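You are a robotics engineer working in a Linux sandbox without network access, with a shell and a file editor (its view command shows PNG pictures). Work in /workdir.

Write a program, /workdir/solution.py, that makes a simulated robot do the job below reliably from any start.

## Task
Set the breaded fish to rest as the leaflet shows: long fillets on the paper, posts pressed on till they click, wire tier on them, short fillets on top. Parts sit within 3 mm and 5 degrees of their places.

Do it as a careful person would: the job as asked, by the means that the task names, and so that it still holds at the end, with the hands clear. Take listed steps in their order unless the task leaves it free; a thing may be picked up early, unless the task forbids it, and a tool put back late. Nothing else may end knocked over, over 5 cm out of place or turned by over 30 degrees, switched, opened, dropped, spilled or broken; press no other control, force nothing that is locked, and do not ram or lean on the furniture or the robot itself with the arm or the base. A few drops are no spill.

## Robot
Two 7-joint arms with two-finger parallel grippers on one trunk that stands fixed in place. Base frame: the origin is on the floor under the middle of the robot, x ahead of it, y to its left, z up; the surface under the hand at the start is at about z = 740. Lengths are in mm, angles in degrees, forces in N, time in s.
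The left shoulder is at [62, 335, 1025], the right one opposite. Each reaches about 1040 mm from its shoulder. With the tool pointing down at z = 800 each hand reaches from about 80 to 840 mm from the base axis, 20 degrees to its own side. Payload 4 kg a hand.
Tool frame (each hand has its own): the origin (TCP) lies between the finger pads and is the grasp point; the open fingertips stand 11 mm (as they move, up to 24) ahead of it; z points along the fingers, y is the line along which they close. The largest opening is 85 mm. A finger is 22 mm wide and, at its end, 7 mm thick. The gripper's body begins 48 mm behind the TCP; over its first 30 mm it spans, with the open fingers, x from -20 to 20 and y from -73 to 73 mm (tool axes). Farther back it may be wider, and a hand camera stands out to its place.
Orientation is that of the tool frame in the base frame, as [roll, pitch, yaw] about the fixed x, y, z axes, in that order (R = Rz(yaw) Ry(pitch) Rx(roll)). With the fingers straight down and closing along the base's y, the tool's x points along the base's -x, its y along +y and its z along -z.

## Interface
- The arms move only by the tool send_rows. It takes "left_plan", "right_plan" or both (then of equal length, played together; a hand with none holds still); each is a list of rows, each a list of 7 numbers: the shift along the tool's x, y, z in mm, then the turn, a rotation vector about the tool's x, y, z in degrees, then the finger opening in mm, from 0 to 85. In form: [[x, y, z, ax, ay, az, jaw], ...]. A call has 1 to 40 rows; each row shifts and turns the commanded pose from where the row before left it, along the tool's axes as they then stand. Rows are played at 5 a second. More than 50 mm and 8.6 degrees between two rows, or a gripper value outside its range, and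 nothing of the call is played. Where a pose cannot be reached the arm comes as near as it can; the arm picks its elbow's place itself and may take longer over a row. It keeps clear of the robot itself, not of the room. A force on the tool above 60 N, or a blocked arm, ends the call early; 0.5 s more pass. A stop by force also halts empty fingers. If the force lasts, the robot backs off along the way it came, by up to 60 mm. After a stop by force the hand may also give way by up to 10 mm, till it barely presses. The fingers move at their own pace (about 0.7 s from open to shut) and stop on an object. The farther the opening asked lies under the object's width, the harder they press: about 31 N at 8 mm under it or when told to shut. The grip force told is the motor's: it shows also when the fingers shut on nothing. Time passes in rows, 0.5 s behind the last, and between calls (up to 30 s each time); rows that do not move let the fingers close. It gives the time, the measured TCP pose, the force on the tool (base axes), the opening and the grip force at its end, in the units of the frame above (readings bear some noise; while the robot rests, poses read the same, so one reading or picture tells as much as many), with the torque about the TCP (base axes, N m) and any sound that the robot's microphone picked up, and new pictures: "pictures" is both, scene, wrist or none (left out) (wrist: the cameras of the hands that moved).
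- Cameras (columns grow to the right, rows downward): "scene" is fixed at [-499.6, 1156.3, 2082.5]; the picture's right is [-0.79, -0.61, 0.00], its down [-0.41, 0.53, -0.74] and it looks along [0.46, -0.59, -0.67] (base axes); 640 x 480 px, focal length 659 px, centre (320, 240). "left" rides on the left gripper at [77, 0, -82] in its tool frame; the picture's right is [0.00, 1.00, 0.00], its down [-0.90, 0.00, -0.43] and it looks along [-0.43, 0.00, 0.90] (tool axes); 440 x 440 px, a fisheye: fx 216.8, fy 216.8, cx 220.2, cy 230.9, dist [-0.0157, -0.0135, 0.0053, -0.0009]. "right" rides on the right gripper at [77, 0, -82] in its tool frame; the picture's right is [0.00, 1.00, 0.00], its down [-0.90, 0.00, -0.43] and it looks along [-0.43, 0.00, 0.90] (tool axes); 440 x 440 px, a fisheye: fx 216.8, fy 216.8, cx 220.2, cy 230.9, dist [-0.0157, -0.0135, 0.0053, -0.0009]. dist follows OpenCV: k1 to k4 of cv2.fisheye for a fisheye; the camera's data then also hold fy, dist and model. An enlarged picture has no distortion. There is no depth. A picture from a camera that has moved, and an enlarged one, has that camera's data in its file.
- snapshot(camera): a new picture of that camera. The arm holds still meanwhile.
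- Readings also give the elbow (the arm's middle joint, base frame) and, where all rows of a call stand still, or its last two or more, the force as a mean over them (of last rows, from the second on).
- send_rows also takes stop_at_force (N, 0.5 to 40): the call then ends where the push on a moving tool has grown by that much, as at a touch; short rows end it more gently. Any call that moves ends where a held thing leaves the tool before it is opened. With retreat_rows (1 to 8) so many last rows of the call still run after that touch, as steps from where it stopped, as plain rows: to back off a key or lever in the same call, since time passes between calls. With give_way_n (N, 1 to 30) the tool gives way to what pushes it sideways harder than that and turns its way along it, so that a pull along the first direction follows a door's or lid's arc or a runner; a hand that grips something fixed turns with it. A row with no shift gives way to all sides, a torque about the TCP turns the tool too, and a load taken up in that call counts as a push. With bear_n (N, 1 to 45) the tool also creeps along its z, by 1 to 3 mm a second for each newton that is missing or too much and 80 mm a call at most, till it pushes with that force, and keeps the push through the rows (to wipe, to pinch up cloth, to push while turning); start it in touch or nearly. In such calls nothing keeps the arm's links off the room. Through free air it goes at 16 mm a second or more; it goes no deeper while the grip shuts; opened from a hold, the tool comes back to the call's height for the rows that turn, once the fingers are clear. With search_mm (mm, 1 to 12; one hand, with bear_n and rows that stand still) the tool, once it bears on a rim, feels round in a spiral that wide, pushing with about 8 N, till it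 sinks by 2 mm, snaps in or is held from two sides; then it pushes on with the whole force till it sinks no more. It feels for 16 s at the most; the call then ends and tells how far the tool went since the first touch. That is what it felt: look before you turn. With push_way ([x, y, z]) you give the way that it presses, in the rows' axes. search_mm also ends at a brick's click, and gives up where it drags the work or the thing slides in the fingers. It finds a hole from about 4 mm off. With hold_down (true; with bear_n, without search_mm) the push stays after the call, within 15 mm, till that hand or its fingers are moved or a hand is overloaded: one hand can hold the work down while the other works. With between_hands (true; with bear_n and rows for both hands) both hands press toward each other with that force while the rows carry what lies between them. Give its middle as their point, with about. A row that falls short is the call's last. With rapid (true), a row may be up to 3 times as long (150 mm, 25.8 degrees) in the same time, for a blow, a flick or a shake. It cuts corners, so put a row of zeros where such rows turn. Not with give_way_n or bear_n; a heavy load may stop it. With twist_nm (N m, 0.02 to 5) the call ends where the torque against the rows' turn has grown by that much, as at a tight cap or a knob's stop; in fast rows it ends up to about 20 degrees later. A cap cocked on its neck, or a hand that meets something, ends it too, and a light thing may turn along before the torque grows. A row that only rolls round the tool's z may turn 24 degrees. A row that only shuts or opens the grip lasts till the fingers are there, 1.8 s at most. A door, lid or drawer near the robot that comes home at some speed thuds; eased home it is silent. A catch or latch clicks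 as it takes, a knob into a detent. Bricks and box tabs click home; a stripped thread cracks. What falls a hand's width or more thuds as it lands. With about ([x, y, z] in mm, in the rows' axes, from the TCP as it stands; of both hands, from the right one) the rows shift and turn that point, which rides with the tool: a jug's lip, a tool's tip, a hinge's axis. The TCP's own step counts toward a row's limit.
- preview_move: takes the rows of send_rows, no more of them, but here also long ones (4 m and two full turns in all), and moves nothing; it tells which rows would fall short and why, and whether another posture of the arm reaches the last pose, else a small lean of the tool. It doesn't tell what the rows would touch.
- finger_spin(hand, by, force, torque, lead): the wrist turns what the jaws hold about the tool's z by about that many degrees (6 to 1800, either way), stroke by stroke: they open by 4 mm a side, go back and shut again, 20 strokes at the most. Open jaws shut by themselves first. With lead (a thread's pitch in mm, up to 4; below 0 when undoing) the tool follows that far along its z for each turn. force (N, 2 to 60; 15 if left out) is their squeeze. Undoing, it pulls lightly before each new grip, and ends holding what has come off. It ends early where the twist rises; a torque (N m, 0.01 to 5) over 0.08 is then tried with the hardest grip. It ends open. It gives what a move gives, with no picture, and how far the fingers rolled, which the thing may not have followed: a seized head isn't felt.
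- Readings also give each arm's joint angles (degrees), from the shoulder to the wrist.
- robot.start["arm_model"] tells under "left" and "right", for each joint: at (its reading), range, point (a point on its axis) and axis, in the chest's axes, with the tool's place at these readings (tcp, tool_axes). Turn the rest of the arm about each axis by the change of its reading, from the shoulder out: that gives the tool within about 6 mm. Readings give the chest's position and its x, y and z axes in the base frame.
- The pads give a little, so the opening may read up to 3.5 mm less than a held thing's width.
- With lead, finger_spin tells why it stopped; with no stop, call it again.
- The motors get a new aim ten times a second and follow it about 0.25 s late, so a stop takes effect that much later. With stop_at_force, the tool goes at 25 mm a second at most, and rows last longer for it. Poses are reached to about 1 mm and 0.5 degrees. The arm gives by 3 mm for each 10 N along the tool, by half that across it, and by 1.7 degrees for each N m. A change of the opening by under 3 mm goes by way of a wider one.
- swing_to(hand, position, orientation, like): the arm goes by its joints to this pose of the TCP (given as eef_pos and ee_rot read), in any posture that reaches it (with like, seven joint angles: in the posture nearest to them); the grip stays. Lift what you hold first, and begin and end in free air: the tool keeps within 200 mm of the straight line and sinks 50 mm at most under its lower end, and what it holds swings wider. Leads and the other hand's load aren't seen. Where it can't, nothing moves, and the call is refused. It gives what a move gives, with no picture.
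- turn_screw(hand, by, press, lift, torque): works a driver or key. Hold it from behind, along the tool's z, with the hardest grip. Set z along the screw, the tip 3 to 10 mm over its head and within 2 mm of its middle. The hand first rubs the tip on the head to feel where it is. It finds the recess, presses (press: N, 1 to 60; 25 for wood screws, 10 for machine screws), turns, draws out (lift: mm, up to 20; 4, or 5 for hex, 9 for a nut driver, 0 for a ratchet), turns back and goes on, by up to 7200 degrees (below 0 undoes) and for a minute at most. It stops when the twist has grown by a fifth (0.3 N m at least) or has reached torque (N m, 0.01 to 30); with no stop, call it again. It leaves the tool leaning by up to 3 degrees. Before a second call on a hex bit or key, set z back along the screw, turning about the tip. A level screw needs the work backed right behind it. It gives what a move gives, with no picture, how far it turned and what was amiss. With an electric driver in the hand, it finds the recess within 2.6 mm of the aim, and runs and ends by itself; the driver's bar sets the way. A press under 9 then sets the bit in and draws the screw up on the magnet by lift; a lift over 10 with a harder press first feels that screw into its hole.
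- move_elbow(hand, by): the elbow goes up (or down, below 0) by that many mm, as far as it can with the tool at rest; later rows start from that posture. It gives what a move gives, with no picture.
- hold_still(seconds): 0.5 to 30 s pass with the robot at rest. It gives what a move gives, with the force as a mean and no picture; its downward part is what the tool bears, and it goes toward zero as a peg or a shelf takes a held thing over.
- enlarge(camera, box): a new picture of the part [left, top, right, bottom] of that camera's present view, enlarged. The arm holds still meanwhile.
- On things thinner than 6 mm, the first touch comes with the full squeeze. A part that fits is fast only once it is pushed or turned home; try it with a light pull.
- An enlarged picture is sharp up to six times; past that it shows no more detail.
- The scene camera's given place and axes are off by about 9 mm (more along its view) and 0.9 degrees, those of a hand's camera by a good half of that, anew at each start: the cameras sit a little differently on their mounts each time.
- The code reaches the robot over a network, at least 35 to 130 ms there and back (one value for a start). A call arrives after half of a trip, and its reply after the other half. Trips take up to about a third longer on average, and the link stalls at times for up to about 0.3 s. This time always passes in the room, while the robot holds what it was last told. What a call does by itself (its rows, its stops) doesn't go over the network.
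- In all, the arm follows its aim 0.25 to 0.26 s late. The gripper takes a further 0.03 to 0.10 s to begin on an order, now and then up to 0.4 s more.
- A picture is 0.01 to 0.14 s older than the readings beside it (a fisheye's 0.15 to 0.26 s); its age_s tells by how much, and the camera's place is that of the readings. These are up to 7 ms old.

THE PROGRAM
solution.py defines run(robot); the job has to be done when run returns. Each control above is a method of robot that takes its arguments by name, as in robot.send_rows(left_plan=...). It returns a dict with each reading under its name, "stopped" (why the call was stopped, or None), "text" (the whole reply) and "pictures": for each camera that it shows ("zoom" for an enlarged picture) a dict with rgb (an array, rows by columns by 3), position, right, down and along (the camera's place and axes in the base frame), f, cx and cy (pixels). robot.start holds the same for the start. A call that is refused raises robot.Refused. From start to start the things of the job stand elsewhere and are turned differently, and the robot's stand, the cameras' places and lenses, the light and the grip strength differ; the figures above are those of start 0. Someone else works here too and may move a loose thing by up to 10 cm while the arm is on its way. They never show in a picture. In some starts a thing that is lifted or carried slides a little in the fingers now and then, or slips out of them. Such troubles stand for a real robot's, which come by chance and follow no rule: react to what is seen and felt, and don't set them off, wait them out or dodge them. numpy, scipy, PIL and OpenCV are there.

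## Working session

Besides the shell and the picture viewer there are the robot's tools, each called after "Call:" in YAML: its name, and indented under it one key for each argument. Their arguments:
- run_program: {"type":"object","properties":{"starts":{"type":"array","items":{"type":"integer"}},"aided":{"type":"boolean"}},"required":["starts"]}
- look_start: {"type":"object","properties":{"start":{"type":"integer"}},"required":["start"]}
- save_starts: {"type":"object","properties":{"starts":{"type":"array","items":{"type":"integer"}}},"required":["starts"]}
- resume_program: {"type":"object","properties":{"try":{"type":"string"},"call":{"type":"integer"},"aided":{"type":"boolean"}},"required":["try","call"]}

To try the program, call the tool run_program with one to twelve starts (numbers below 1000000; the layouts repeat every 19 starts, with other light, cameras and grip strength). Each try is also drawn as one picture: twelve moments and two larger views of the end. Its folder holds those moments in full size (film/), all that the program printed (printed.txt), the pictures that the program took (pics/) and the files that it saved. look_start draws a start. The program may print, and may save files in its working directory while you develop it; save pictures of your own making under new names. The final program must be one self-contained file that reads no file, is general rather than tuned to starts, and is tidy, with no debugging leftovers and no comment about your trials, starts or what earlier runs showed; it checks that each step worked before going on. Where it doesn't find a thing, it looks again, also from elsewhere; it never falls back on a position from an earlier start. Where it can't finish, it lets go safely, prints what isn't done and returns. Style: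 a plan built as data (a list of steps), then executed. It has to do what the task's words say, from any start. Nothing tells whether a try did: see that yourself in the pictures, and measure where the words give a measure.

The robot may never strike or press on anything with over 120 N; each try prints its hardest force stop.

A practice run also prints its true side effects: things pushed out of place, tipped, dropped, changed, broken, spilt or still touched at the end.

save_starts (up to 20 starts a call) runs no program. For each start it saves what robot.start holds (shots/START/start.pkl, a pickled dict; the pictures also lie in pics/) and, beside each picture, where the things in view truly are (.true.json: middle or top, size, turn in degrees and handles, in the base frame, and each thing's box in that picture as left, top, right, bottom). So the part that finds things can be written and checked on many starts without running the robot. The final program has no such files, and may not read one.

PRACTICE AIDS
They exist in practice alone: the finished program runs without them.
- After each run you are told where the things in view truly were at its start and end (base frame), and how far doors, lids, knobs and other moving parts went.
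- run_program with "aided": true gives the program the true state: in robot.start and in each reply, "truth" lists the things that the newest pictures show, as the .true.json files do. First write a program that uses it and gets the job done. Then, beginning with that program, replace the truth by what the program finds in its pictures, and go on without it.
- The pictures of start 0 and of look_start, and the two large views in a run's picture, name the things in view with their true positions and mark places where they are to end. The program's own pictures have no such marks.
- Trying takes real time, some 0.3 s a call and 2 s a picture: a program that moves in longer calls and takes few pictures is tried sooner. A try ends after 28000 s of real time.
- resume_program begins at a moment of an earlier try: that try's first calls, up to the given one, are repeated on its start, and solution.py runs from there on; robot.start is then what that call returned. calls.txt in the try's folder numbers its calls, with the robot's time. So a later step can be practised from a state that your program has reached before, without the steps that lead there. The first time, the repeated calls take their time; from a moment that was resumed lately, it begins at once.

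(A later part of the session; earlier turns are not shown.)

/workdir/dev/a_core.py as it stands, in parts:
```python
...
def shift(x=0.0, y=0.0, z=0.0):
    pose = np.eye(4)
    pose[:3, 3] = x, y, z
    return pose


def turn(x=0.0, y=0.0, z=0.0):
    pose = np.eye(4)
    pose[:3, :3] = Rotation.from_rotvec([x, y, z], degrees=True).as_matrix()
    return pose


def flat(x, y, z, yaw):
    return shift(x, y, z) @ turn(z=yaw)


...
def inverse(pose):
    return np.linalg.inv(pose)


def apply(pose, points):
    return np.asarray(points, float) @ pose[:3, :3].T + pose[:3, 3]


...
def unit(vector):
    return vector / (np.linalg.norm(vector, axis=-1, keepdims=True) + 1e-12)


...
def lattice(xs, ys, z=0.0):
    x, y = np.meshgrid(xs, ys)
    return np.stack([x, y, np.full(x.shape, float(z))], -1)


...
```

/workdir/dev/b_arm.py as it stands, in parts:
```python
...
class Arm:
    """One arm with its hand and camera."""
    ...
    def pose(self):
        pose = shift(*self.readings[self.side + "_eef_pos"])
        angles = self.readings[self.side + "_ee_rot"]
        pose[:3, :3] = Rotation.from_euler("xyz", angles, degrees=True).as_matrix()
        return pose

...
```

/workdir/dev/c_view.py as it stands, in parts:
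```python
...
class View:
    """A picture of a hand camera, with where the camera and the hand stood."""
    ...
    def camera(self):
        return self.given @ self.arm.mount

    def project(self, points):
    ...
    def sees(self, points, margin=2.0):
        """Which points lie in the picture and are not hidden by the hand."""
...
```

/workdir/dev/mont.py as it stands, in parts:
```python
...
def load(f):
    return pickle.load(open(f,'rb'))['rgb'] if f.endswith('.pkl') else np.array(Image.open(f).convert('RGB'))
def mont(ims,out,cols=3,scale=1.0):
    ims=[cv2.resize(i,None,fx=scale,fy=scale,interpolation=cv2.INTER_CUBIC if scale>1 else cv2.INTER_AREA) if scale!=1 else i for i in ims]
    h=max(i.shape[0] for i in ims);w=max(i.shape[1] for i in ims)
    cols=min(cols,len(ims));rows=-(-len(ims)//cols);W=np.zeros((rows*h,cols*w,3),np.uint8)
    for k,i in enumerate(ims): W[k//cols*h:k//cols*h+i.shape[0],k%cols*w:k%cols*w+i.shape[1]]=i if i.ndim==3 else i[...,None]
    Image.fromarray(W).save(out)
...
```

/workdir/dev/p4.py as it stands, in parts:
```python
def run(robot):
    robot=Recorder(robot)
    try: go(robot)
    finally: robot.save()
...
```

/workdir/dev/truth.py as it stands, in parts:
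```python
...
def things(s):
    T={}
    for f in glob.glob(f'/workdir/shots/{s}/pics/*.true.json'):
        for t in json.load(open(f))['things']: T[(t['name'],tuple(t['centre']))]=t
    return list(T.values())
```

```bash
cd /workdir; cat dev/rec.py dev/p4.py dev/cam.py dev/mont.py dev/truth.py; ls runs; nproc; free -g
```

```text
import pickle as _pickle
class Recorder:
    """Development only: keeps every call and reply."""
    def __init__(self, robot):
        self._r=robot; self.start=robot.start; self.Refused=robot.Refused; self.log=[('start',{},self._pack(robot.start),'')]; self.tag=''
    def _pack(self,r):
        r=dict(r)
        r['pictures']={c:{**p,'rgb':cv2.imencode('.png',np.ascontiguousarray(p['rgb']))[1].tobytes()} for c,p in (r.get('pictures') or {}).items()}
        return r
    def __getattr__(self,n):
        f=getattr(self._r,n)
        def g(**k):
            r=f(**k); self.log.append((n,k,self._pack(r),self.tag)); return r
        return g
    def save(self): _pickle.dump(self.log,open('log.pkl','wb'))
def run(robot):
    robot=Recorder(robot)
    try: go(robot)
    finally: robot.save()
def go(robot):
    rd=dict(robot.start); L,R=Arm(robot,'left',rd),Arm(robot,'right',rd)
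    def rep(a,g): print(a.side,g[:3,3].round(),'room,roll',np.round(a.posture(g)),'q',rd[a.side+'_joint angles'],'elbow',rd[a.side+'_elbow'],rd['time'])
    def mv(a,g): a.move(g)
    robot.tag='survey'
    mv(R,shift(323,-450,1000)@pointing(180)); R.snapshot()
    for x,y in ((323,50),(563,50),(563,300),(563,550),(323,550),(323,300)):
        mv(L,shift(x,y,1000)@pointing(180)); L.snapshot()
    for x,y in ((563,-450),(563,-200),(323,-200)):
        mv(R,shift(x,y,1000)@pointing(180)); R.snapshot()
    T=robot.start['truth']
    pan=[t for t in T if 'pan' in t['name']][0]; c=np.array(pan['centre'])
    robot.tag='calib'
    for a in (L,R):
        az=np.degrees(np.arctan2(*(c-a.shoulder)[1::-1]))
        for yaw,lean,d in ((180,25,230),(270,0,260),(320,-25,280),(90,0,260),(40,-25,280),(0+60,-30,320)):
            g=pointing(az+yaw,lean); cam=g@a.nominal
            g[:3,3]=c-d*cam[:3,2]-cam[:3,3]
            if a.room(g)<0: continue
            mv(a,g); a.snapshot()
        mv(a,shift(323,a.outward*450,1000)@pointing(180))
    robot.tag='fillet'
    F=[t for t in T if 'fillet' in t['name']]
    F.sort(key=lambda t:t['centre'][2])
    for t in F[:2]+[t for t in F[2:] if 'long' in t['name']][-1:]+[t for t in F[2:] if 'short' in t['name']][-1:]:
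        gs=[shift(*t['centre'])@shift(z=100)@pointing(t['yaw']+k) for k in (90,-90)]
        g=max(gs,key=R.room)
        if R.room(g)<0: continue
        mv(R,g); R.snapshot()
    mv(R,shift(323,-450,1000)@pointing(180))
    robot.tag='post'
    for t in sorted([t for t in T if 'post' in t['name']],key=lambda t:-t['centre'][0])[::3]:
        c=np.array(t['centre']); az=np.degrees(np.arctan2(*(c-L.shoulder)[1::-1]))
        for yaw in (180,90):
            gs=[shift(*c)@shift(z=110)@pointing(az+yaw,lean) for lean in (0,15,25)]
            gs=[g for g in gs if L.room(g)>0]
            if gs: mv(L,gs[0]); L.snapshot()
import numpy as np, cv2, pickle, glob
A=np.array
def loadp(run,n):
    return pickle.load(open(glob.glob(f'/workdir/runs/{run}*/p{n:03d}*.pkl')[0],'rb'))
def axes(p): return np.stack([p['right'],p['down'],p['along']],1)
def proj(p,X):
    v=(A(X,float)-p['position'])@axes(p)
    if p.get('model')=='fisheye':
        r=np.hypot(v[...,0],v[...,1])+1e-9; th=np.arctan2(r,v[...,2]); k=p['dist']
        d=th*(1+k[0]*th**2+k[1]*th**4+k[2]*th**6+k[3]*th**8)/r
    else: d=1/v[...,2]
    return np.stack([p['cx']+p['f']*d*v[...,0],p['cy']+p['f']*d*v[...,1]],-1)
def ortho(p,c,z,half,res,yaw=0):
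    # columns along local x, rows along local -y
    xs=np.arange(-half[0],half[0]+1e-6,res);ys=np.arange(half[1],-half[1]-1e-6,-res)
    x,y=np.meshgrid(xs,ys);a=np.radians(yaw)
    X=np.stack([c[0]+np.cos(a)*x-np.sin(a)*y,c[1]+np.sin(a)*x+np.cos(a)*y,np.full_like(x,z)],-1)
    u=proj(p,X).astype(np.float32)
    return cv2.remap(p['rgb'],u[...,0],u[...,1],cv2.INTER_CUBIC)
def grid(im,half,res,step=10):
    im=im.copy()
    for x in np.arange(-(half[0]//step)*step,half[0]+1e-6,step):
        u=int(round((x+half[0])/res)); cv2.line(im,(u,0),(u,6 if x%50 else 14),(0,255,0),1)
        if x%50==0: cv2.putText(im,str(int(x)),(u+2,26),0,.4,(0,255,0))
    for y in np.arange(-(half[1]//step)*step,half[1]+1e-6,step):
        u=int(round((half[1]-y)/res)); cv2.line(im,(0,u),(6 if y%50 else 14,u),(0,255,0),1)
        if y%50==0: cv2.putText(im,str(int(y)),(16,u+4),0,.4,(0,255,0))
    return im
import sys,pickle,glob,numpy as np,cv2
from PIL import Image
def load(f):
    return pickle.load(open(f,'rb'))['rgb'] if f.endswith('.pkl') else np.array(Image.open(f).convert('RGB'))
def mont(ims,out,cols=3,scale=1.0):
    ims=[cv2.resize(i,None,fx=scale,fy=scale,interpolation=cv2.INTER_CUBIC if scale>1 else cv2.INTER_AREA) if scale!=1 else i for i in ims]
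    h=max(i.shape[0] for i in ims);w=max(i.shape[1] for i in ims)
    cols=min(cols,len(ims));rows=-(-len(ims)//cols);W=np.zeros((rows*h,cols*w,3),np.uint8)
    for k,i in enumerate(ims): W[k//cols*h:k//cols*h+i.shape[0],k%cols*w:k%cols*w+i.shape[1]]=i if i.ndim==3 else i[...,None]
    Image.fromarray(W).save(out)
if __name__=='__main__':
    mont([load(f) for f in sys.argv[4:]],sys.argv[1],int(sys.argv[2]),float(sys.argv[3]))
import json,glob
def things(s):
    T={}
    for f in glob.glob(f'/workdir/shots/{s}/pics/*.true.json'):
        for t in json.load(open(f))['things']: T[(t['name'],tuple(t['centre']))]=t
    return list(T.values())
002_start5
003_start5
004_start5
005_start5
006_start17
007_start4
007_start8
008_start19
008_start20
008_start21
008_start22
008_start25
008_start26
008_start29
008_start31
008_start32
008_start33
008_start35
008_start36
2
               total        used        free      shared  buff/cache   available
Mem:               3           0           3           0           0           3
Swap:              0           0           0
```

View /workdir/start0/pics/000_scene.png

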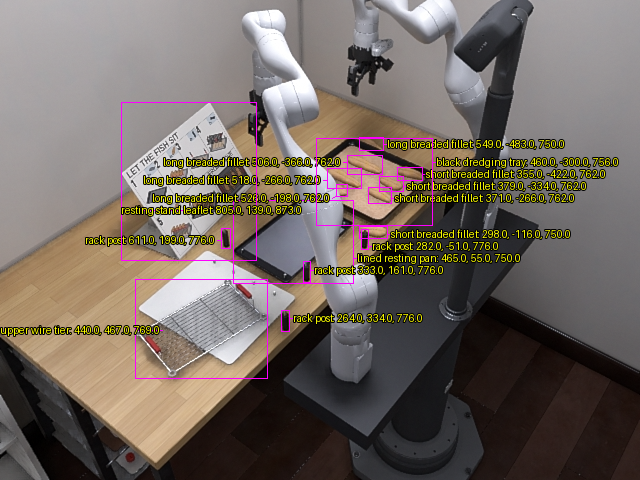

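```bash
cd /workdir; python3 - <<'E'
import pickle
for r in ('008_start20','008_start29'):
    L=pickle.load(open(f'runs/{r}/log.pkl','rb'))
    print(r,len(L))
    for n,k,rep,tag in L[-5:]:
        print(n,tag,{a:(len(b) if isinstance(b,list) else b) for a,b in k.items()}); print('   ',rep['left_eef_pos'],rep['left_ee_rot'],rep['left_joint angles'],rep['right_eef_pos'],rep['right_elbow'],rep['left_elbow']); 
    print(L[-1][2]['text'][:900])
    print(L[-3][2]['text'][:500])
E
python3 - <<'E'
import sys; sys.path.insert(0,'/workdir/dev')
from truth import things
for t in things(0): print(t)
E
```

```text
008_start20 8
send_rows survey {'left_plan': 28}
    [323.9, 50.7, 1001.5] [-180.0, 0.2, 0.1] [175.5, -23.0, 113.6, 101.5, 22.2, 70.4, -68.1] [322.9, -450.1, 999.7] [60.5, -337.7, 1445.9] [220.7, 331.0, 1415.7]
snapshot survey {'camera': 'left'}
{'name': 'lined resting pan', 'centre': [465.0, 55.0, 750.0], 'size': [325.0, 212.0, 20.0], 'yaw': -90.0, 'tilt': 0, 'foot_top_z': [740.0, 759.0], 'box': [121, 90, 316, 194]}
{'name': 'upper wire tier', 'centre': [440.0, 467.0, 769.0], 'size': [301.0, 187.0, 43.0], 'yaw': 79.0, 'tilt': 0, 'foot_top_z': [748.0, 791.0], 'box': [320, 78, 437, 204]}
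{'name': 'long breaded fillet', 'centre': [526.0, -198.0, 762.0], 'size': [41.0, 140.0, 21.0], 'yaw': -87.0, 'tilt': 0, 'foot_top_z': [752.0, 773.0], 'box': [82, 140, 114, 207]}
{'name': 'long breaded fillet', 'centre': [518.0, -266.0, 762.0], 'size': [41.0, 140.0, 21.0], 'yaw': 88.0, 'tilt': 0, 'foot_top_z': [752.0, 773.0], 'box': [61, 140, 91, 207]}
{'name': 'long breaded fillet', 'centre': [549.0, -483.0, 750.0], 'size': [41.0, 140.0, 21.0], 'yaw': 77.0, 'tilt': 0, 'foot_top_z': [740.0, 761.0], 'box': [18, 178, 32, 219]}
{'name': 'long breaded fillet', 'centre': [506.0, -366.0, 762.0], 'size': [41.0, 140.0, 21.0], 'yaw': 91.0, 'tilt': 0, 'foot_top_z': [752.0, 773.0], 'box': [32, 142, 62, 205]}
{'name': 'short breaded fillet', 'centre': [298.0, -116.0, 750.0], 'size': [40.0, 88.0, 20.0], 'yaw': -64.0, 'tilt': 0, 'foot_top_z': [740.0, 760.0], 'box': [108, 45, 152, 89]}
{'name': 'short breaded fillet', 'centre': [371.0, -266.0, 762.0], 'size': [40.0, 88.0, 20.0], 'yaw': 88.0, 'tilt': 0, 'foot_top_z': [752.0, 772.0], 'box': [55, 87, 87, 135]}
{'name': 'short breaded fillet', 'centre': [379.0, -334.0, 762.0], 'size': [40.0, 88.0, 20.0], 'yaw': -92.0, 'tilt': 0, 'foot_top_z': [752.0, 772.0], 'box': [33, 98, 65, 146]}
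{'name': 'short breaded fillet', 'centre': [355.0, -422.0, 762.0], 'size': [40.0, 88.0, 20.0], 'yaw': 103.0, 'tilt': 0, 'foot_top_z': [752.0, 772.0], 'box': [14, 97, 46, 144]}
{'name': 'rack post', 'centre': [264.0, 334.0, 776.0], 'size': [19.0, 19.0, 72.0], 'yaw': -131.0, 'tilt': 0, 'foot_top_z': [740.0, 812.0], 'box': [336, 47, 375, 80]}
{'name': 'rack post', 'centre': [282.0, -51.0, 776.0], 'size': [19.0, 19.0, 72.0], 'yaw': 117.0, 'tilt': 0, 'foot_top_z': [740.0, 812.0], 'box': [149, 38, 173, 61]}
{'name': 'rack post', 'centre': [333.0, 161.0, 776.0], 'size': [19.0, 19.0, 72.0], 'yaw': -170.0, 'tilt': 0, 'foot_top_z': [740.0, 812.0], 'box': [268, 63, 290, 83]}
{'name': 'rack post', 'centre': [611.0, 199.0, 776.0], 'size': [19.0, 19.0, 72.0], 'yaw': -102.0, 'tilt': 0, 'foot_top_z': [740.0, 812.0], 'box': [282, 205, 298, 223]}
{'name': 'black dredging tray', 'centre': [460.0, -300.0, 756.0], 'size': [315.0, 340.0, 32.0], 'yaw': -90.0, 'tilt': 0, 'foot_top_z': [740.0, 772.0], 'box': [-5, 52, 150, 227]}
{'name': 'resting stand leaflet', 'centre': [805.0, 139.0, 873.0], 'size': [420.0, 193.0, 265.0], 'yaw': -80.0, 'tilt': 0, 'foot_top_z': [740.0, 1005.0], 'box': [150, 235, 374, 387]}Traceback (most recent call last):
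  File "<stdin>", line 6, in <module>
KeyError: 'left_eef_pos'
```

```bash
cd /workdir; python3 - <<'E'
import pickle
for r in ('008_start20','008_start29'):
    L=pickle.load(open(f'runs/{r}/log.pkl','rb'))
    print(r,len(L))
    for n,k,rep,tag in [L[0]]+L[-6:]:
        if 'left_eef_pos' not in rep: print(n,list(rep)); continue
        print(n,tag,{a:(len(b) if isinstance(b,list) else b) for a,b in k.items()}); print('   ',rep['left_eef_pos'],rep['left_ee_rot'],rep['left_joint angles'],rep['right_eef_pos'],rep['right_elbow'],rep['left_elbow']); 
    print(L[-1][2]['text'][:300])
    print(L[-3][2]['text'][:300])
    print(L[0][2]['arm_model']['left']['range'])
E
```

```text
008_start20 8
start  {}
    [469.0, 274.3, 1050.6] [-180.0, 0.0, 180.0] [136.8, -45.9, 81.4, 90.1, 45.6, 96.1, 127.1] [446.0, -111.6, 1075.2] [204.3, -307.8, 1419.3] [284.1, 527.5, 1320.9]
snapshot ['stopped', 'text', 'taken', 'truth', 'pictures']
send_rows survey {'left_plan': 28}
    [323.9, 50.7, 1001.5] [-180.0, 0.2, 0.1] [175.5, -23.0, 113.6, 101.5, 22.2, 70.4, -68.1] [322.9, -450.1, 999.7] [60.5, -337.7, 1445.9] [220.7, 331.0, 1415.7]
snapshot ['stopped', 'text', 'taken', 'truth', 'pictures']
send_rows survey {'left_plan': 10}
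    [506.6, 50.9, 1001.3] [179.8, 0.2, 0.1] [175.4, -57.3, 90.3, 73.2, 58.1, 98.6, -71.2] [322.8, -450.1, 999.7] [60.5, -337.7, 1445.9] [410.0, 345.4, 1257.4]
send_rows survey {'left_plan': 7}
    [514.5, 52.0, 1000.0] [179.6, -0.1, 0.1] [175.4, -56.7, 92.2, 72.3, 57.4, 97.4, -69.4] [322.9, -450.0, 999.7] [60.5, -337.7, 1445.9] [410.7, 346.5, 1259.9]
send_rows survey {'left_plan': 7}
    [517.0, 52.7, 1001.1] [179.5, -0.1, 0.6] [175.4, -58.1, 89.9, 71.9, 59.4, 99.1, -70.5] [322.8, -450.1, 999.7] [60.5, -337.7, 1445.9] [411.8, 347.9, 1251.1]
time: 16.6
left_eef_pos: [517.0, 52.7, 1001.1]
left_ee_rot: [179.5, -0.1, 0.6]
left_ft_force: [0.2, 0.6, 0.0]
left_wrist_torque: [-0.01, -0.02, 0.0]
left_grip_width: 85.2
left_finger_force: 0.1
left_joint angles: [175.4, -58.1, 89.9, 71.9, 59.4, 99.1, -70.5]
left_elbow: [411.8, 347.9, 1251.1]
left h
time: 14.9
left_eef_pos: [506.6, 50.9, 1001.3]
left_ee_rot: [179.8, 0.2, 0.1]
left_ft_force: [0.5, 0.1, 0.4]
left_wrist_torque: [0.07, -0.01, -0.01]
left_grip_width: 85.2
left_finger_force: 0.0
left_joint angles: [175.4, -57.3, 90.3, 73.2, 58.1, 98.6, -71.2]
left_elbow: [410.0, 345.4, 1257.4]
left h
[[-175.0, 175.0], [-126.0, 126.0], [-175.0, 175.0], [2.0, 145.0], [-175.0, 175.0], [-117.0, 117.0], [-175.0, 175.0]]
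008_start29 35
start  {}
    [451.6, 86.2, 1049.6] [180.0, 0.0, -180.0] [17.9, 22.8, -21.1, 78.8, 8.2, 79.9, 141.0] [424.5, -339.9, 1063.3] [193.5, -549.8, 1355.2] [214.0, 287.4, 1413.5]
snapshot ['stopped', 'text', 'taken', 'truth', 'pictures']
send_rows calib {'left_plan': 17}
    [525.2, -20.7, 886.7] [179.9, 24.8, -170.1] [30.8, 40.8, -28.3, 89.7, 52.9, 53.1, 85.7] [324.3, -199.6, 1001.3] [49.5, -273.2, 1447.1] [295.7, 199.1, 1346.2]
snapshot ['stopped', 'text', 'taken', 'truth', 'pictures']
send_rows calib {'left_plan': 9}
    [509.2, -58.7, 894.0] [179.5, 27.9, -156.9] [41.5, 45.0, -24.0, 79.3, 50.4, 65.0, 73.1] [324.3, -199.6, 1001.3] [49.5, -273.2, 1447.1] [288.7, 136.5, 1323.4]
send_rows calib {'left_plan': 7}
    [509.1, -58.7, 894.0] [179.5, 27.9, -156.9] [41.4, 45.0, -24.0, 79.4, 50.5, 65.0, 73.1] [324.3, -199.6, 1001.3] [49.5, -273.2, 1447.1] [284.5, 138.3, 1323.6]
send_rows calib {'left_plan': 7}
    [508.3, -59.3, 894.1] [179.5, 27.9, -156.9] [41.6, 45.0, -24.0, 79.4, 50.5, 65.0, 73.0] [324.3, -199.6, 1001.3] [49.5, -273.2, 1447.1] [283.1, 137.6, 1326.0]
time: 65.3
left_eef_pos: [508.3, -59.3, 894.1]
left_ee_rot: [179.5, 27.9, -156.9]
left_ft_force: [-0.3, 0.2, 0.5]
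left_wrist_torque: [-0.03, -0.01, -0.01]
left_grip_width: 85.3
left_finger_force: 0.0
left_joint angles: [41.6, 45.0, -24.0, 79.4, 50.5, 65.0, 73.0]
left_elbow: [283.1, 137.6, 1326.0]
le
time: 63.6
left_eef_pos: [509.2, -58.7, 894.0]
left_ee_rot: [179.5, 27.9, -156.9]
left_ft_force: [0.3, 0.3, -0.1]
left_wrist_torque: [0.0, 0.01, 0.02]
left_grip_width: 85.3
left_finger_force: 0.1
left_joint angles: [41.5, 45.0, -24.0, 79.3, 50.4, 65.0, 73.1]
left_elbow: [288.7, 136.5, 1323.4]
left h
[[-175.0, 175.0], [-126.0, 126.0], [-175.0, 175.0], [2.0, 145.0], [-175.0, 175.0], [-117.0, 117.0], [-175.0, 175.0]]
```

```bash
cd /workdir; python3 - <<'E'
import pickle,glob,numpy as np
for r in ('008_start20','008_start29'):
    L=pickle.load(open(f'runs/{r}/log.pkl','rb'))
    for i in (-1,-3):
        t=L[i][2]['text']; print(r,i,L[i][2]['stopped']); print('\n'.join(l for l in t.split('\n') if not l.startswith(('left_','right_','chest','time')))[:700])
for s in range(19):
    S=pickle.load(open(f'shots/{s}/start.pkl','rb'))
    print(s,S['left_eef_pos'],S['left_joint angles'],S['right_eef_pos'],S['right_joint angles'])
print(S['arm_model']['left'])
E
```

```text
008_start20 -1 None
left hand out of reach, approached as far as the arm can: row 1 (row 1: joint 1 at its end (1 is at the shoulder); short by 3.0 mm and 0.0 degrees)
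left joints allow a turn about the tool's z of: [240.0, -100.0]
008_start20 -3 None
left hand out of reach, approached as far as the arm can: row 6 (row 6: joint 1 at its end (1 is at the shoulder); short by 5.0 mm and 0.0 degrees)
left joints allow a turn about the tool's z of: [240.0, -100.0]
008_start29 -1 None
left hand out of reach, approached as far as the arm can: row 1 (row 1: the arm would meet the other arm; short by 3.0 mm and 1.0 degrees)
left joints allow a turn about the tool's z of: [80.0, 0.0]
008_start29 -3 None
left hand out of reach, approached as far as the arm can: row 5 (row 5: the arm would meet the other arm; short by 5.0 mm and 2.0 degrees)
left joints allow a turn about the tool's z of: [100.0, -30.0]
0 [541.1, 50.1, 1085.4] [21.3, 36.9, -21.1, 49.1, 12.5, 95.7, 142.8] [525.8, -369.6, 1049.4] [29.4, 28.4, 56.8, 79.7, -23.6, 84.3, -153.6]
1 [486.3, 242.6, 1057.1] [-17.0, 22.7, -42.6, 82.3, 15.3, 80.9, 154.2] [517.7, -165.8, 988.3] [-6.8, 33.6, -44.8, 81.3, 23.8, 74.8, 140.6]
2 [449.7, 95.8, 1050.5] [14.8, 22.3, -24.2, 79.9, 9.1, 79.7, 141.0] [540.1, -391.9, 977.6] [31.3, 40.2, 70.1, 85.8, -38.0, 80.6, -139.3]
3 [444.7, 117.0, 1072.1] [12.6, 19.6, -23.7, 79.6, 7.8, 82.4, 143.9] [479.5, -256.1, 1021.6] [-32.6, 33.1, -70.1, 88.7, 31.4, 80.3, 140.2]
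4 [495.8, 222.5, 1007.8] [-18.0, 29.0, -50.1, 86.3, 22.7, 75.3, 145.7] [524.4, -141.3, 1005.5] [-0.9, 33.5, -40.2, 76.0, 21.3, 77.9, 141.2]
5 [517.8, 164.5, 989.3] [-5.1, 32.8, -41.9, 81.0, 22.1, 74.5, 141.8] [467.0, -278.4, 1011.5] [-40.2, 39.9, -83.5, 92.8, 39.9, 83.7, 133.4]
6 [429.4, 164.6, 1073.7] [-3.6, 16.5, -37.2, 85.5, 10.0, 81.4, 146.0] [493.2, -228.6, 1013.6] [-24.8, 33.0, -62.9, 86.2, 29.7, 78.8, 139.9]
7 [449.3, 98.4, 1077.2] [14.2, 21.5, -25.0, 76.2, 8.9, 84.2, 141.5] [476.0, -262.3, 1004.0] [-27.4, 26.8, -54.5, 92.0, 22.6, 73.0, 149.1]
8 [432.8, 155.0, 1072.9] [0.1, 17.1, -34.1, 84.4, 9.6, 81.4, 145.6] [507.8, -193.6, 1026.5] [-13.3, 31.0, -50.6, 80.0, 23.9, 80.0, 142.7]
9 [442.6, 124.2, 1047.6] [-1.1, 23.1, -43.4, 83.9, 15.8, 79.3, 137.1] [459.0, -291.3, 1027.2] [-43.5, 38.8, -86.0, 92.4, 38.9, 85.6, 135.2]
10 [373.8, 43.0, 1035.0] [38.4, 17.1, -5.3, 88.3, 1.6, 74.7, 136.1] [490.6, -453.5, 1002.3] [16.7, 25.8, 49.5, 89.7, -20.1, 73.8, -144.4]
11 [451.7, 86.2, 1075.9] [17.9, 22.3, -21.5, 74.7, 8.1, 84.4, 141.2] [449.9, -358.4, 1059.8] [50.3, 23.5, 79.4, 92.6, -23.2, 83.3, -148.9]
12 [450.9, 91.1, 1073.2] [16.5, 22.0, -22.7, 75.9, 8.3, 83.7, 141.4] [464.0, -283.2, 1059.9] [-41.2, 34.3, -81.9, 86.7, 34.0, 88.1, 139.7]
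13 [512.2, 181.0, 1015.5] [-11.5, 32.7, -50.8, 79.8, 25.3, 79.2, 140.5] [441.7, -128.6, 1058.2] [1.6, 21.0, -37.8, 83.1, 12.8, 80.2, 140.3]
14 [449.6, 95.9, 1072.8] [15.4, 21.7, -23.6, 76.5, 8.5, 83.5, 141.6] [459.7, -290.5, 1067.2] [-43.1, 33.6, -82.9, 86.6, 33.3, 88.9, 140.9]
15 [501.3, 210.2, 1052.7] [-3.7, 23.3, -28.8, 79.0, 11.1, 80.5, 155.1] [497.4, -218.8, 1008.6] [-19.9, 31.1, -55.2, 85.7, 25.8, 76.7, 142.7]
16 [506.5, 197.1, 986.0] [-8.5, 29.5, -39.4, 85.9, 19.2, 71.5, 146.6] [429.2, -165.4, 1061.0] [-8.4, 18.2, -44.2, 87.4, 12.8, 79.6, 143.3]
17 [444.1, 119.5, 1054.1] [7.4, 20.8, -30.9, 82.5, 10.7, 79.6, 141.4] [547.9, -352.2, 990.5] [28.1, 32.9, 52.0, 83.0, -26.1, 76.7, -154.6]
18 [511.9, 182.5, 987.5] [-6.8, 30.9, -40.3, 83.7, 20.4, 72.8, 144.6] [525.8, -246.9, 989.5] [-21.5, 34.8, -53.8, 83.7, 28.4, 75.8, 145.7]
{'at': [-6.85, 30.93, -40.29, 83.73, 20.36, 72.79, 144.55], 'range': [[-175.0, 175.0], [-126.0, 126.0], [-175.0, 175.0], [2.0, 145.0], [-175.0, 175.0], [-117.0, 117.0], [-175.0, 175.0]], 'point': [[60.0, 330.0, -128.4], [59.4, 335.3, 0.0], [165.9, 354.6, 180.5], [270.4, 362.2, 363.1], [429.6, 241.5, 303.5], [511.9, 182.6, 272.1], [511.8, 182.5, 104.7]], 'axis': [[0.0, 0.0, -1.0], [-0.1192, 0.9929, 0.0], [0.5103, 0.0613, 0.8578], [0.4599, 0.8234, -0.3324], [0.7781, -0.554, -0.296], [0.58, 0.8146, 0.0], [-0.0001, 0.0, -1.0]], 'slides': [False, False, False, False, False, False, False], 'tcp': [511.8, 182.5, -37.4], 'tool_axes': [[-1.0, 0.0001, 0.0001], [0.0001, 1.0, 0.0], [-0.0001, 0.0, -1.0]]}
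```

```bash
cd /workdir; python3 - <<'E'
import pickle,glob,numpy as np
for f in sorted(glob.glob('runs/00[78]*/log.pkl')):
    L=pickle.load(open(f,'rb'))
    for side in ('left','right'):
        Q=[];
        for n,k,rep,tag in L:
            if side+'_joint angles' in rep and (n=='start' or side+'_plan' in k): Q.append(rep[side+'_joint angles'])
        Q=np.array(Q)
        print(f[5:16],side[0],' '.join('%d,%d,%d'%tuple(q[:3]) for q in Q))
E
```

```text
007_start4/ l -18,29,-50 31,14,-19 23,39,-13 -4,29,-13 -28,35,-9 -46,7,-6 -22,-2,-27 6,32,-20 3,53,-49 13,45,-9 9,38,-45 11,39,-48 -9,30,-24 -12,31,-17 -49,1,-25
007_start4/ r 0,33,-40 -26,0,-1 -15,30,-3 10,30,-6 15,1,-10 30,43,-15 23,41,2 33,42,-28 36,46,-34 -25,0,0 29,44,-29 12,37,-35 -7,50,-11 -1,33,-11
007_start8/ l 0,17,-34 38,13,-10 26,39,-5 0,28,-4 -24,35,0 -38,7,2 -14,-2,-19 7,33,-14 2,53,-42 12,47,-2 8,38,-39 10,39,-42 -7,30,-15 -8,32,-8 -38,1,-14
007_start8/ r -13,31,-50 -36,1,-12 -22,31,-15 5,32,-16 3,2,-22 28,50,-23 21,47,-6 32,50,-34 36,53,-40 -35,0,-10 -13,54,-17 14,37,-34 -2,46,-12 15,34,-3
008_start19 l 17,22,-20 49,13,3 32,38,8 9,28,10 -16,34,13 -25,7,16 0,-2,-6 27,32,-4 0,21,-10 8,37,-43 9,42,-50 24,29,-49 43,36,-43 -25,0,0 7,43,-11 -3,47,-33 -74,12,-58
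008_start19 r 39,26,70 20,0,46 11,34,44 38,34,43 66,0,41 54,27,16 48,40,3 72,26,9 66,42,44 65,47,50 55,34,51 36,40,44 28,-1,53 9,44,45 72,23,41 24,36,44 18,20,46 30,-1,55
008_start20 l 136,-45,81 175,-23,113 175,-57,90 175,-56,92 175,-58,89
008_start20 r 10,20,-27 -17,0,7
008_start21 l 22,24,-17 55,13,11 34,38,12 12,28,15 -13,35,18 -20,7,22 3,-2,-2 26,25,-5 37,37,16 16,25,12 19,36,-21 19,40,-27 36,27,-24 52,34,-21 -3,0,21 12,53,11 12,53,12 6,53,-5 30,12,7 17,12,-7
008_start21 r -37,38,-64 -52,1,-28 -30,33,-30 -2,34,-31 -10,2,-38 21,34,-27 21,56,-55 26,43,-55 26,45,-25 28,47,-18 2,33,-25 -10,43,-33 -70,2,-46 -44,34,-34 5,64,-52 -15,48,-21 -44,30,-46 -82,4,-61
008_start22 l 0,33,-37 40,13,-7 27,38,-3 2,28,-1 -22,34,1 -35,7,4 -11,-2,-17 18,29,-13 26,42,4 5,28,0 10,44,-36 12,48,-41 22,35,-40 40,41,-34 -23,0,1 0,50,-5 -7,52,-24 0,11,-9 -14,13,-26
008_start22 r -37,34,-79 -64,2,-40 -35,36,-40 -7,36,-40 -21,3,-49 15,40,-35 22,61,-57 23,48,-58 24,51,-30 25,54,-26 0,38,-30 -12,49,-40 -96,13,-83 -3,36,-59 -26,27,-1 -31,45,-41 -28,23,-27 -65,2,-42
008_start25 l 7,20,-30 42,13,-5 28,39,-1 3,28,0 -22,35,3 -34,7,6 -10,-1,-15 13,32,-5 -17,21,-13 -6,38,-47 -4,43,-51 10,31,-52 29,37,-45 -37,1,-13 7,58,-19 2,60,-36 -23,14,-14 -40,17,-35
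008_start25 r -45,39,-87 -74,2,-51 -37,37,-45 -9,37,-45 -26,4,-55 22,45,-41 35,65,-58 33,52,-59 33,57,-35 34,60,-32 7,42,-36 -3,54,-46 -95,27,-97 -50,38,-60 -3,69,-74 -28,52,-59 -39,40,-65 -94,30,-99
008_start26 l 9,35,-28 47,13,0 32,38,6 8,28,7 -18,34,9 -28,7,12 -3,-2,-10 20,32,-9 28,46,11 10,31,6 14,46,-27 15,50,-31 25,35,-31 42,42,-25 -15,0,9 9,65,1 7,66,-9 8,17,11 -8,17,-9
008_start26 r -49,36,-89 -75,3,-52 -38,37,-46 -9,37,-45 -9,37,-45 -27,5,-56 12,45,-39 24,66,-58 22,52,-58 22,56,-34 24,59,-29 -2,42,-34 -12,53,-44 -95,25,-94 -38,62,-57 -2,53,-70 -30,61,-61 -48,44,-61 -48,44,-62 -96,26,-96
008_start29 l 17,22,-21 49,13,3 33,38,9 9,28,10 -16,34,14 -24,7,17 0,-2,-6 23,38,-10 30,57,10 15,37,6 21,55,-25 24,59,-28 30,40,-28 41,45,-24 41,45,-24 41,45,-24
008_start29 r 118,-39,78 55,-4,77 18,39,60 46,40,62 114,6,97
008_start31 l 11,20,-26 44,13,-2 29,38,1 6,28,4 -20,34,7 -31,7,10 -7,-2,-12 24,31,-5 -4,21,-11 5,37,-45 6,42,-52 21,30,-51 41,37,-45 -28,0,-4 -7,46,-7 -17,49,-27 0,9,-21 -14,10,-36
008_start31 r -42,37,-84 -71,3,-47 -37,37,-43 -8,37,-43 -25,4,-54 19,34,-35 21,56,-62 26,45,-63 25,44,-34 26,45,-28 -1,33,-34 -14,44,-44 -98,16,-87 -44,44,-51 -6,47,-50 -34,44,-52 -51,25,-55 -97,17,-88
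008_start32 l -33,32,-68 23,15,-29 18,41,-24 -11,30,-24 -35,36,-22 -60,8,-22 -36,-1,-41 3,29,-24 -35,21,-36 -14,42,-67 -10,47,-70 6,37,-72 29,41,-60 -96,21,-91 -10,58,-53 -13,64,-67 -51,26,-61 -58,43,-84
008_start32 r -2,31,-40 -27,0,-2 -16,30,-4 9,30,-8 13,1,-13 39,34,-14 36,54,-41 43,39,-41 44,45,-9 45,48,-3 23,33,-8 10,42,-15 -32,0,-7 21,54,-14 8,43,-18 -14,39,-20 -13,22,-11 -36,1,-11
008_start33 l 0,33,-42 37,13,-11 25,39,-6 0,28,-4 -24,35,-1 -38,7,1 -14,-2,-19 11,27,-13 19,38,1 -4,26,-3 1,41,-39 3,46,-43 15,32,-42 33,39,-36 -29,1,-4 21,65,-15 22,66,-14 -12,21,-12 -13,21,-12 -30,24,-37
008_start33 r -33,43,-68 -58,1,-33 -33,34,-35 -4,35,-34 -14,3,-42 22,44,-34 34,66,-52 30,50,-53 32,57,-26 33,62,-23 7,42,-28 -2,52,-37 -93,8,-74 7,64,-46 -30,26,-28 -29,27,-28 -25,58,-46 -25,58,-46 -30,47,-57 -95,9,-77
008_start35 l -10,20,-49 31,14,-19 22,39,-13 -4,29,-13 -29,35,-11 -47,8,-8 -23,-2,-28 16,30,-14 -18,20,-22 -3,38,-55 -1,43,-60 14,32,-61 36,38,-52 -39,1,-15 -1,48,-21 -10,52,-41 -6,28,-23 -22,34,-49
008_start35 r -39,36,-81 -68,2,-44 -36,36,-42 -7,36,-41 -21,4,-50 22,35,-35 25,58,-62 30,46,-62 29,45,-33 30,47,-28 2,34,-34 -9,45,-43 -97,13,-83 0,48,-47 -8,45,-47 -26,43,-49 -36,29,-55 -97,15,-86
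008_start36 l 25,19,-25 48,12,1 32,38,7 8,28,8 -17,34,12 -26,7,15 -2,-2,-8 21,29,-9 31,43,12 12,29,7 15,43,-26 16,47,-31 29,32,-30 45,39,-24 -11,0,12 9,61,3 6,62,-10 39,26,0 23,28,-23
008_start36 r -38,32,-68 -54,1,-30 -31,34,-32 -4,34,-32 -12,2,-39 18,38,-29 22,60,-54 24,46,-54 25,50,-25 26,53,-20 1,37,-25 -10,48,-34 -80,4,-58 -27,60,-38 -34,38,-69 -19,50,-38 -41,39,-46 -83,4,-60
```

```bash
cd /workdir; cat > dev/off.py <<'E'
"""offline harness"""
import pickle,glob,sys,types,numpy as np,cv2
sys.path.insert(0,'/workdir/dev')
from mont import mont
def build(*mods):
    m=types.ModuleType('sol'); sys.modules['sol']=m
    src=''.join(open(f'/workdir/dev/{x}.py').read() for x in mods)
    open('/tmp/sol_built.py','w').write(src)
    exec(compile(src,'/tmp/sol_built.py','exec'),m.__dict__); return m
def unpack(p): return {**p,'rgb':cv2.imdecode(np.frombuffer(p['rgb'],np.uint8),1)}
class Log:
    def __init__(s,S,run):
        s.name=run.split('/')[-1]; s.L=pickle.load(open(f'/workdir/runs/{s.name}/log.pkl','rb'))
        st=dict(s.L[0][2]); st['pictures']={c:unpack(p) for c,p in st['pictures'].items()}
        s.robot=types.SimpleNamespace(start=st); rd=dict(st)
        s.arms={k:S.Arm(s.robot,k,rd) for k in ('left','right')}
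        s.views=[]; s.truth={}
        s.n=int(s.name.split('start')[1])
        for i,(n,k,r,tag) in enumerate(s.L[1:]):
            rd.update({a:b for a,b in r.items() if a!='pictures'})
            for c,p in r['pictures'].items():
                side=k.get('camera',c)
                if side=='scene': continue
                v=S.View(unpack(p),s.arms[side]); v.tag=tag; v.truth=r.get('truth'); v.call=i+1; v.zoom=c=='zoom'; s.views.append(v)
        from truth import things
        s.things=things(s.n%19)
    def tagged(s,tag,side=None): return [v for v in s.views if v.tag==tag and side in (None,v.arm.side)]
    def true(s,name): return [t for t in s.things if name in t['name']]
def logs(S,pat='00[78]*'):
    for f in sorted(glob.glob(f'/workdir/runs/{pat}/log.pkl')):
        if '008_start20' in f or '008_start29' in f: continue
        yield Log(S,f.split('/')[-2])
E
python3 - <<'E'
import sys; sys.path.insert(0,'/workdir/dev')
from off import *
S=build('a_core','b_arm','c_view')
g=Log(S,'008_start21')
print([(v.tag,v.arm.side) for v in g.views])
mont([v.rgb for v in g.tagged('calib','left')]+[v.rgb for v in g.tagged('fillet')][:2],'my/c.png',4,0.9)
E
```

```text
[('survey', 'right'), ('survey', 'left'), ('survey', 'left'), ('survey', 'left'), ('survey', 'left'), ('survey', 'left'), ('survey', 'left'), ('survey', 'right'), ('survey', 'right'), ('survey', 'right'), ('calib', 'left'), ('calib', 'left'), ('calib', 'left'), ('calib', 'left'), ('calib', 'left'), ('calib', 'left'), ('calib', 'right'), ('calib', 'right'), ('calib', 'right'), ('calib', 'right'), ('calib', 'right'), ('calib', 'right'), ('fillet', 'right'), ('fillet', 'right'), ('fillet', 'right'), ('fillet', 'right'), ('post', 'left'), ('post', 'left'), ('post', 'left'), ('post', 'left')]
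```

View /workdir/my/c.png

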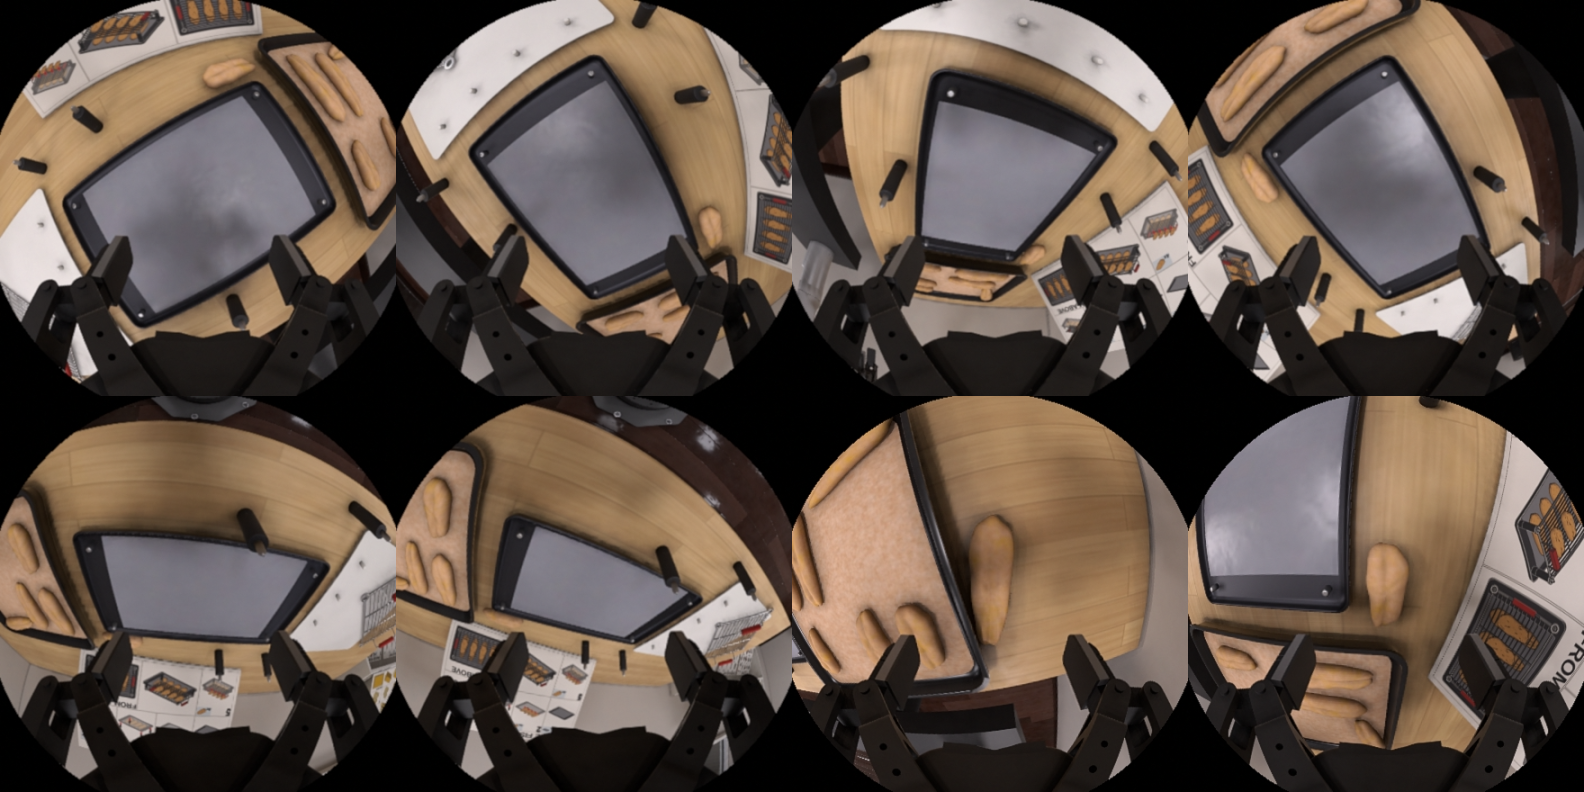

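```bash
cd /workdir; cat > dev/d_fit.py <<'E'
# ---------------------------------------------------------------- fitting shapes to pictures

@dataclass(eq=False)
class Shape:
    name: str
    points: np.ndarray  # their convex hull is what the cameras see of it
    cue: object         # scores how much colour profiles, running outward, look like its edge
    rim: tuple = None   # half sizes and height of a rim round it that may hide its edge


def slope(values, order=1, blur=2.0):
    return gaussian_filter1d(values, blur, axis=1, order=order, mode="nearest") * (2.5 * blur) ** order


def brighter(colours):
    return -slope(np.exp(colours.mean(-1) / 2)) / 6


def darker(colours):
    return -brighter(colours)


def redder(colours):
    return -slope(colours[..., 0] - colours[..., 1])


def browner(colours):
    return -slope(colours[..., 0] - colours[..., 2])


class Outline:
    """The edge points found in one view near the silhouette that a shape has at a pose."""

    COUNT = 72

    def __init__(self, view, shape, pose, reach):
        self.view = view
        eye = apply(inverse(pose), view.camera[:3, 3])
        points = self.silhouette(shape.points, eye)
        pixels = view.project(apply(pose, points))
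        tangents = np.roll(pixels, -1, 0) - np.roll(pixels, 1, 0)
        normals = unit(tangents)[:, ::-1] * [1, -1]
        normals *= np.sign(np.sum(normals * (pixels - pixels.mean(0))))
        self.scale = view.focal[0] / np.linalg.norm(shape.points.mean(0) - eye)
        pitch = max(0.5, self.scale / 5)
        steps = np.arange(-int(reach * self.scale / pitch) - 4, int(reach * self.scale / pitch) + 5) * pitch
        sideways = [pixels + share * tangents for share in (-0.17, 0.0, 0.17)]
        colours = np.mean([view.colours(p[:, None] + steps[:, None] * normals[:, None]) for p in sideways], 0)
        score = shape.cue(colours) * (1 - 0.4 * (steps / steps[-1]) ** 2)
        best = score[:, 1:-1].argmax(1) + 1
        before, peak, after = (score[np.arange(self.COUNT), best + k] for k in (-1, 0, 1))
        offsets = steps[best] + pitch * np.clip((after - before) / (4 * peak - 2 * (before + after) + 1e-9), -1, 1)
        seen = view.sees(apply(pose, points), margin=1.0 + reach / 2)
        if shape.rim:
            crossing = points + (eye - points) * ((shape.rim[2] - points[:, 2]) / (eye[2] - points[:, 2]))[:, None]
            seen &= (np.abs(crossing[:, :2]) < shape.rim[:2]).all(1)
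        found = seen & (peak > 0.06) & (peak >= before) & (peak >= after)
        self.seen, self.points, self.normals = int(seen.sum()), points[found], normals[found]
        self.pixels = (pixels + offsets[:, None] * normals)[found]
        self.strength = peak[found]

    def silhouette(self, points, eye):
        rays = points - eye
        ahead = unit(rays.mean(0))
        plane = rays @ np.linalg.svd(ahead[None])[2][1:].T / np.maximum(rays @ ahead, 1.0)[:, None]
        ring = cv2.convexHull(plane.astype(np.float32), returnPoints=False)[:, 0]
        ring = np.append(ring, ring[0])
        run = np.append(0.0, np.cumsum(np.linalg.norm(np.diff(plane[ring], axis=0), axis=1)))
        at = (np.arange(self.COUNT) + 0.5) * run[-1] / self.COUNT
        return np.stack([np.interp(at, run, column) for column in points[ring].T], 1)

    def errors(self, pose):
        """How far, in mm, the silhouette lies outside the edge points."""
        return np.sum((self.view.project(apply(pose, self.points)) - self.pixels) * self.normals, 1) / self.scale


def nudged(pose, change):
    return pose @ shift(*change[:3]) @ turn(*change[3:6])
E
cat > dev/t_cal.py <<'E'
import sys; sys.path.insert(0,'/workdir/dev')
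from off import *
S=build('a_core','b_arm','c_view','d_fit'); globals().update({k:v for k,v in S.__dict__.items() if not k.startswith('_')})
def paper(a=126,b=94): return Shape('paper',lattice([-a,a],[-b,b],6.0).reshape(-1,3),brighter,(155,99,19.5))
def calib(arm,views,pose,freez=True,size=True):
    x=np.zeros(13); sh=paper()
    def state(x):
        arm.mount=nudged(np.eye(4),x[:6]); return pose@flat(x[6],x[7],x[8] if freez else 0,x[9])@np.diag([1+x[10]/126*size,1+x[11]/94*size,1,1])
    for reach in (14,10,6,4,3,2.5):
        P=state(x); O=[Outline(v,sh,P,reach) for v in views]
        def f(x):
            P=state(x); return np.concatenate([o.errors(P)+x[12]/o.scale for o in O]+[x[:3]/30,x[3:6]/5,x[10:12]/(20 if reach<6 else .1),x[8:9]/20,x[12:]/(5 if reach<6 else .05)])
        r=least_squares(f,x,loss='soft_l1' if reach>5 else 'cauchy',f_scale=reach/8); x=r.x
    return x,state(x),np.median(abs(r.fun)),len(r.fun)
if __name__=='__main__':
  np.set_printoptions(precision=2,suppress=True,linewidth=200)
  for g in logs(S):
    t=g.true('pan')[0]; pose=flat(*t['centre'][:2],740,t['yaw'])
    for side in ('left','right'):
        x,P,m,n=calib(g.arms[side],g.tagged('calib',side),pose)
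        print(g.name,side[0],x[:6],x[6:10],x[10:],round(m,2),n)
E
python3 dev/t_cal.py
```

```text
007_start4 l [ 5.39 -2.3  10.48 -0.06  0.79 -0.63] [-0.17 -0.19 -0.22  0.09] [-2.62 -2.06  0.79] 0.09 302
007_start4 r [ 3.01 -2.52 -2.33  0.41  0.15  0.01] [-0.72 -0.63 -0.02  0.04] [-1.07 -0.88  0.52] 0.06 173
007_start8 l [-2.94 -1.86 19.77 -0.22 -0.19  0.38] [ 0.57 -0.76 -0.61 -0.36] [-2.27 -1.86  0.94] 0.09 320
007_start8 r [ 6.69 -2.28 -3.25  0.42 -0.05 -0.29] [-0.41 -0.35 -1.01 -0.22] [-1.14 -0.99  0.15] 0.06 174
008_start19 l [-1.79  5.9  -1.26 -1.17  0.01  0.1 ] [ 0.37 -0.87 -0.61  0.1 ] [-2.86 -2.48  1.43] 0.14 279
008_start19 r [-4.7  -7.02  4.42 -0.71  0.59 -0.13] [-0.49 -1.14 -0.67  0.09] [-1.96 -1.58  0.65] 0.09 388
008_start21 l [-0.06  5.21  5.22  0.04 -0.38  0.24] [ 0.37 -0.53 -0.19 -0.08] [-1.43 -1.18  1.09] 0.11 317
008_start21 r [-0.6   3.61 11.43 -0.72  0.21  0.18] [-0.32 -0.82  0.32 -0.23] [-0.19 -0.22  0.24] 0.12 364
008_start22 l [-4.78  3.39  1.   -0.75  0.02 -0.3 ] [-0.93 -0.08 -0.5  -0.18] [-3.05 -2.38  1.18] 0.1 324
008_start22 r [-2.2   1.42 10.2   0.28  0.22 -0.  ] [-0.1   0.29  0.7  -0.34] [ 0.47  0.53 -0.16] 0.12 368
008_start25 l [-2.51 -0.34  4.01 -0.02  0.3  -0.34] [-0.85 -0.06 -1.43  0.37] [-4.65 -3.68  0.81] 0.1 291
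008_start25 r [-5.74 -0.38 -4.71  0.08 -0.06 -0.18] [-0.98  0.47  0.37  0.03] [0.17 0.18 0.51] 0.1 362
008_start26 l [-1.89  1.32 -3.39  0.15 -0.15  0.17] [ 0.03 -0.4  -0.41  0.25] [-4.03 -3.24  1.1 ] 0.08 329
008_start26 r [-5.84  5.04 -5.44 -0.1   0.02  0.47] [ 0.07 -1.13  0.3  -0.27] [0.54 0.61 0.12] 0.11 340
008_start31 l [ 2.36 -2.63 -3.6  -0.48  0.4   0.02] [-0.32 -0.2   1.32  0.6 ] [0.7  0.5  1.22] 0.14 313
008_start31 r [ 7.51  1.47 -7.48 -0.2  -0.75  0.83] [ 0.29 -0.48 -0.65 -1.02] [-1.46 -1.29  1.14] 0.13 322
008_start32 l [ 0.93  0.51  4.73 -0.11 -0.13 -0.45] [-1.04  0.24  0.53  0.38] [-1.52 -1.51  0.58] 0.1 322
008_start32 r [-4.49 -0.35 -6.58 -0.52  0.34  0.39] [-0.81  0.87 -0.42  0.12] [-2.13 -1.63  0.74] 0.1 328
008_start33 l [ 2.55 -2.96 -7.93 -0.08  0.54 -0.1 ] [0.97 0.78 0.63 0.65] [-1.47 -1.31  0.61] 0.09 366
008_start33 r [ 0.33 -4.22  0.69  0.02  0.37  0.39] [ 0.95  0.2  -1.    0.06] [-1.65 -1.23  0.7 ] 0.11 347
008_start35 l [ 0.58  1.43 11.46 -0.03  0.42 -0.2 ] [-0.27  0.86 -0.01  0.59] [-1.83 -1.55  0.67] 0.1 326
008_start35 r [ 1.26  3.96 -4.13 -0.03 -0.31  0.88] [ 0.42  0.63 -0.19 -0.22] [-1.33 -0.63  0.48] 0.09 323
008_start36 l [ 2.95 -3.01 -0.54 -1.06  0.27  0.4 ] [-0.18 -0.29 -0.82  0.56] [-4.36 -3.43  0.94] 0.1 343
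008_start36 r [ 2.1   0.66 11.07 -0.26 -0.32 -0.2 ] [-0.19 -0.09  0.02  0.81] [-1.51 -1.23  0.62] 0.1 376
```

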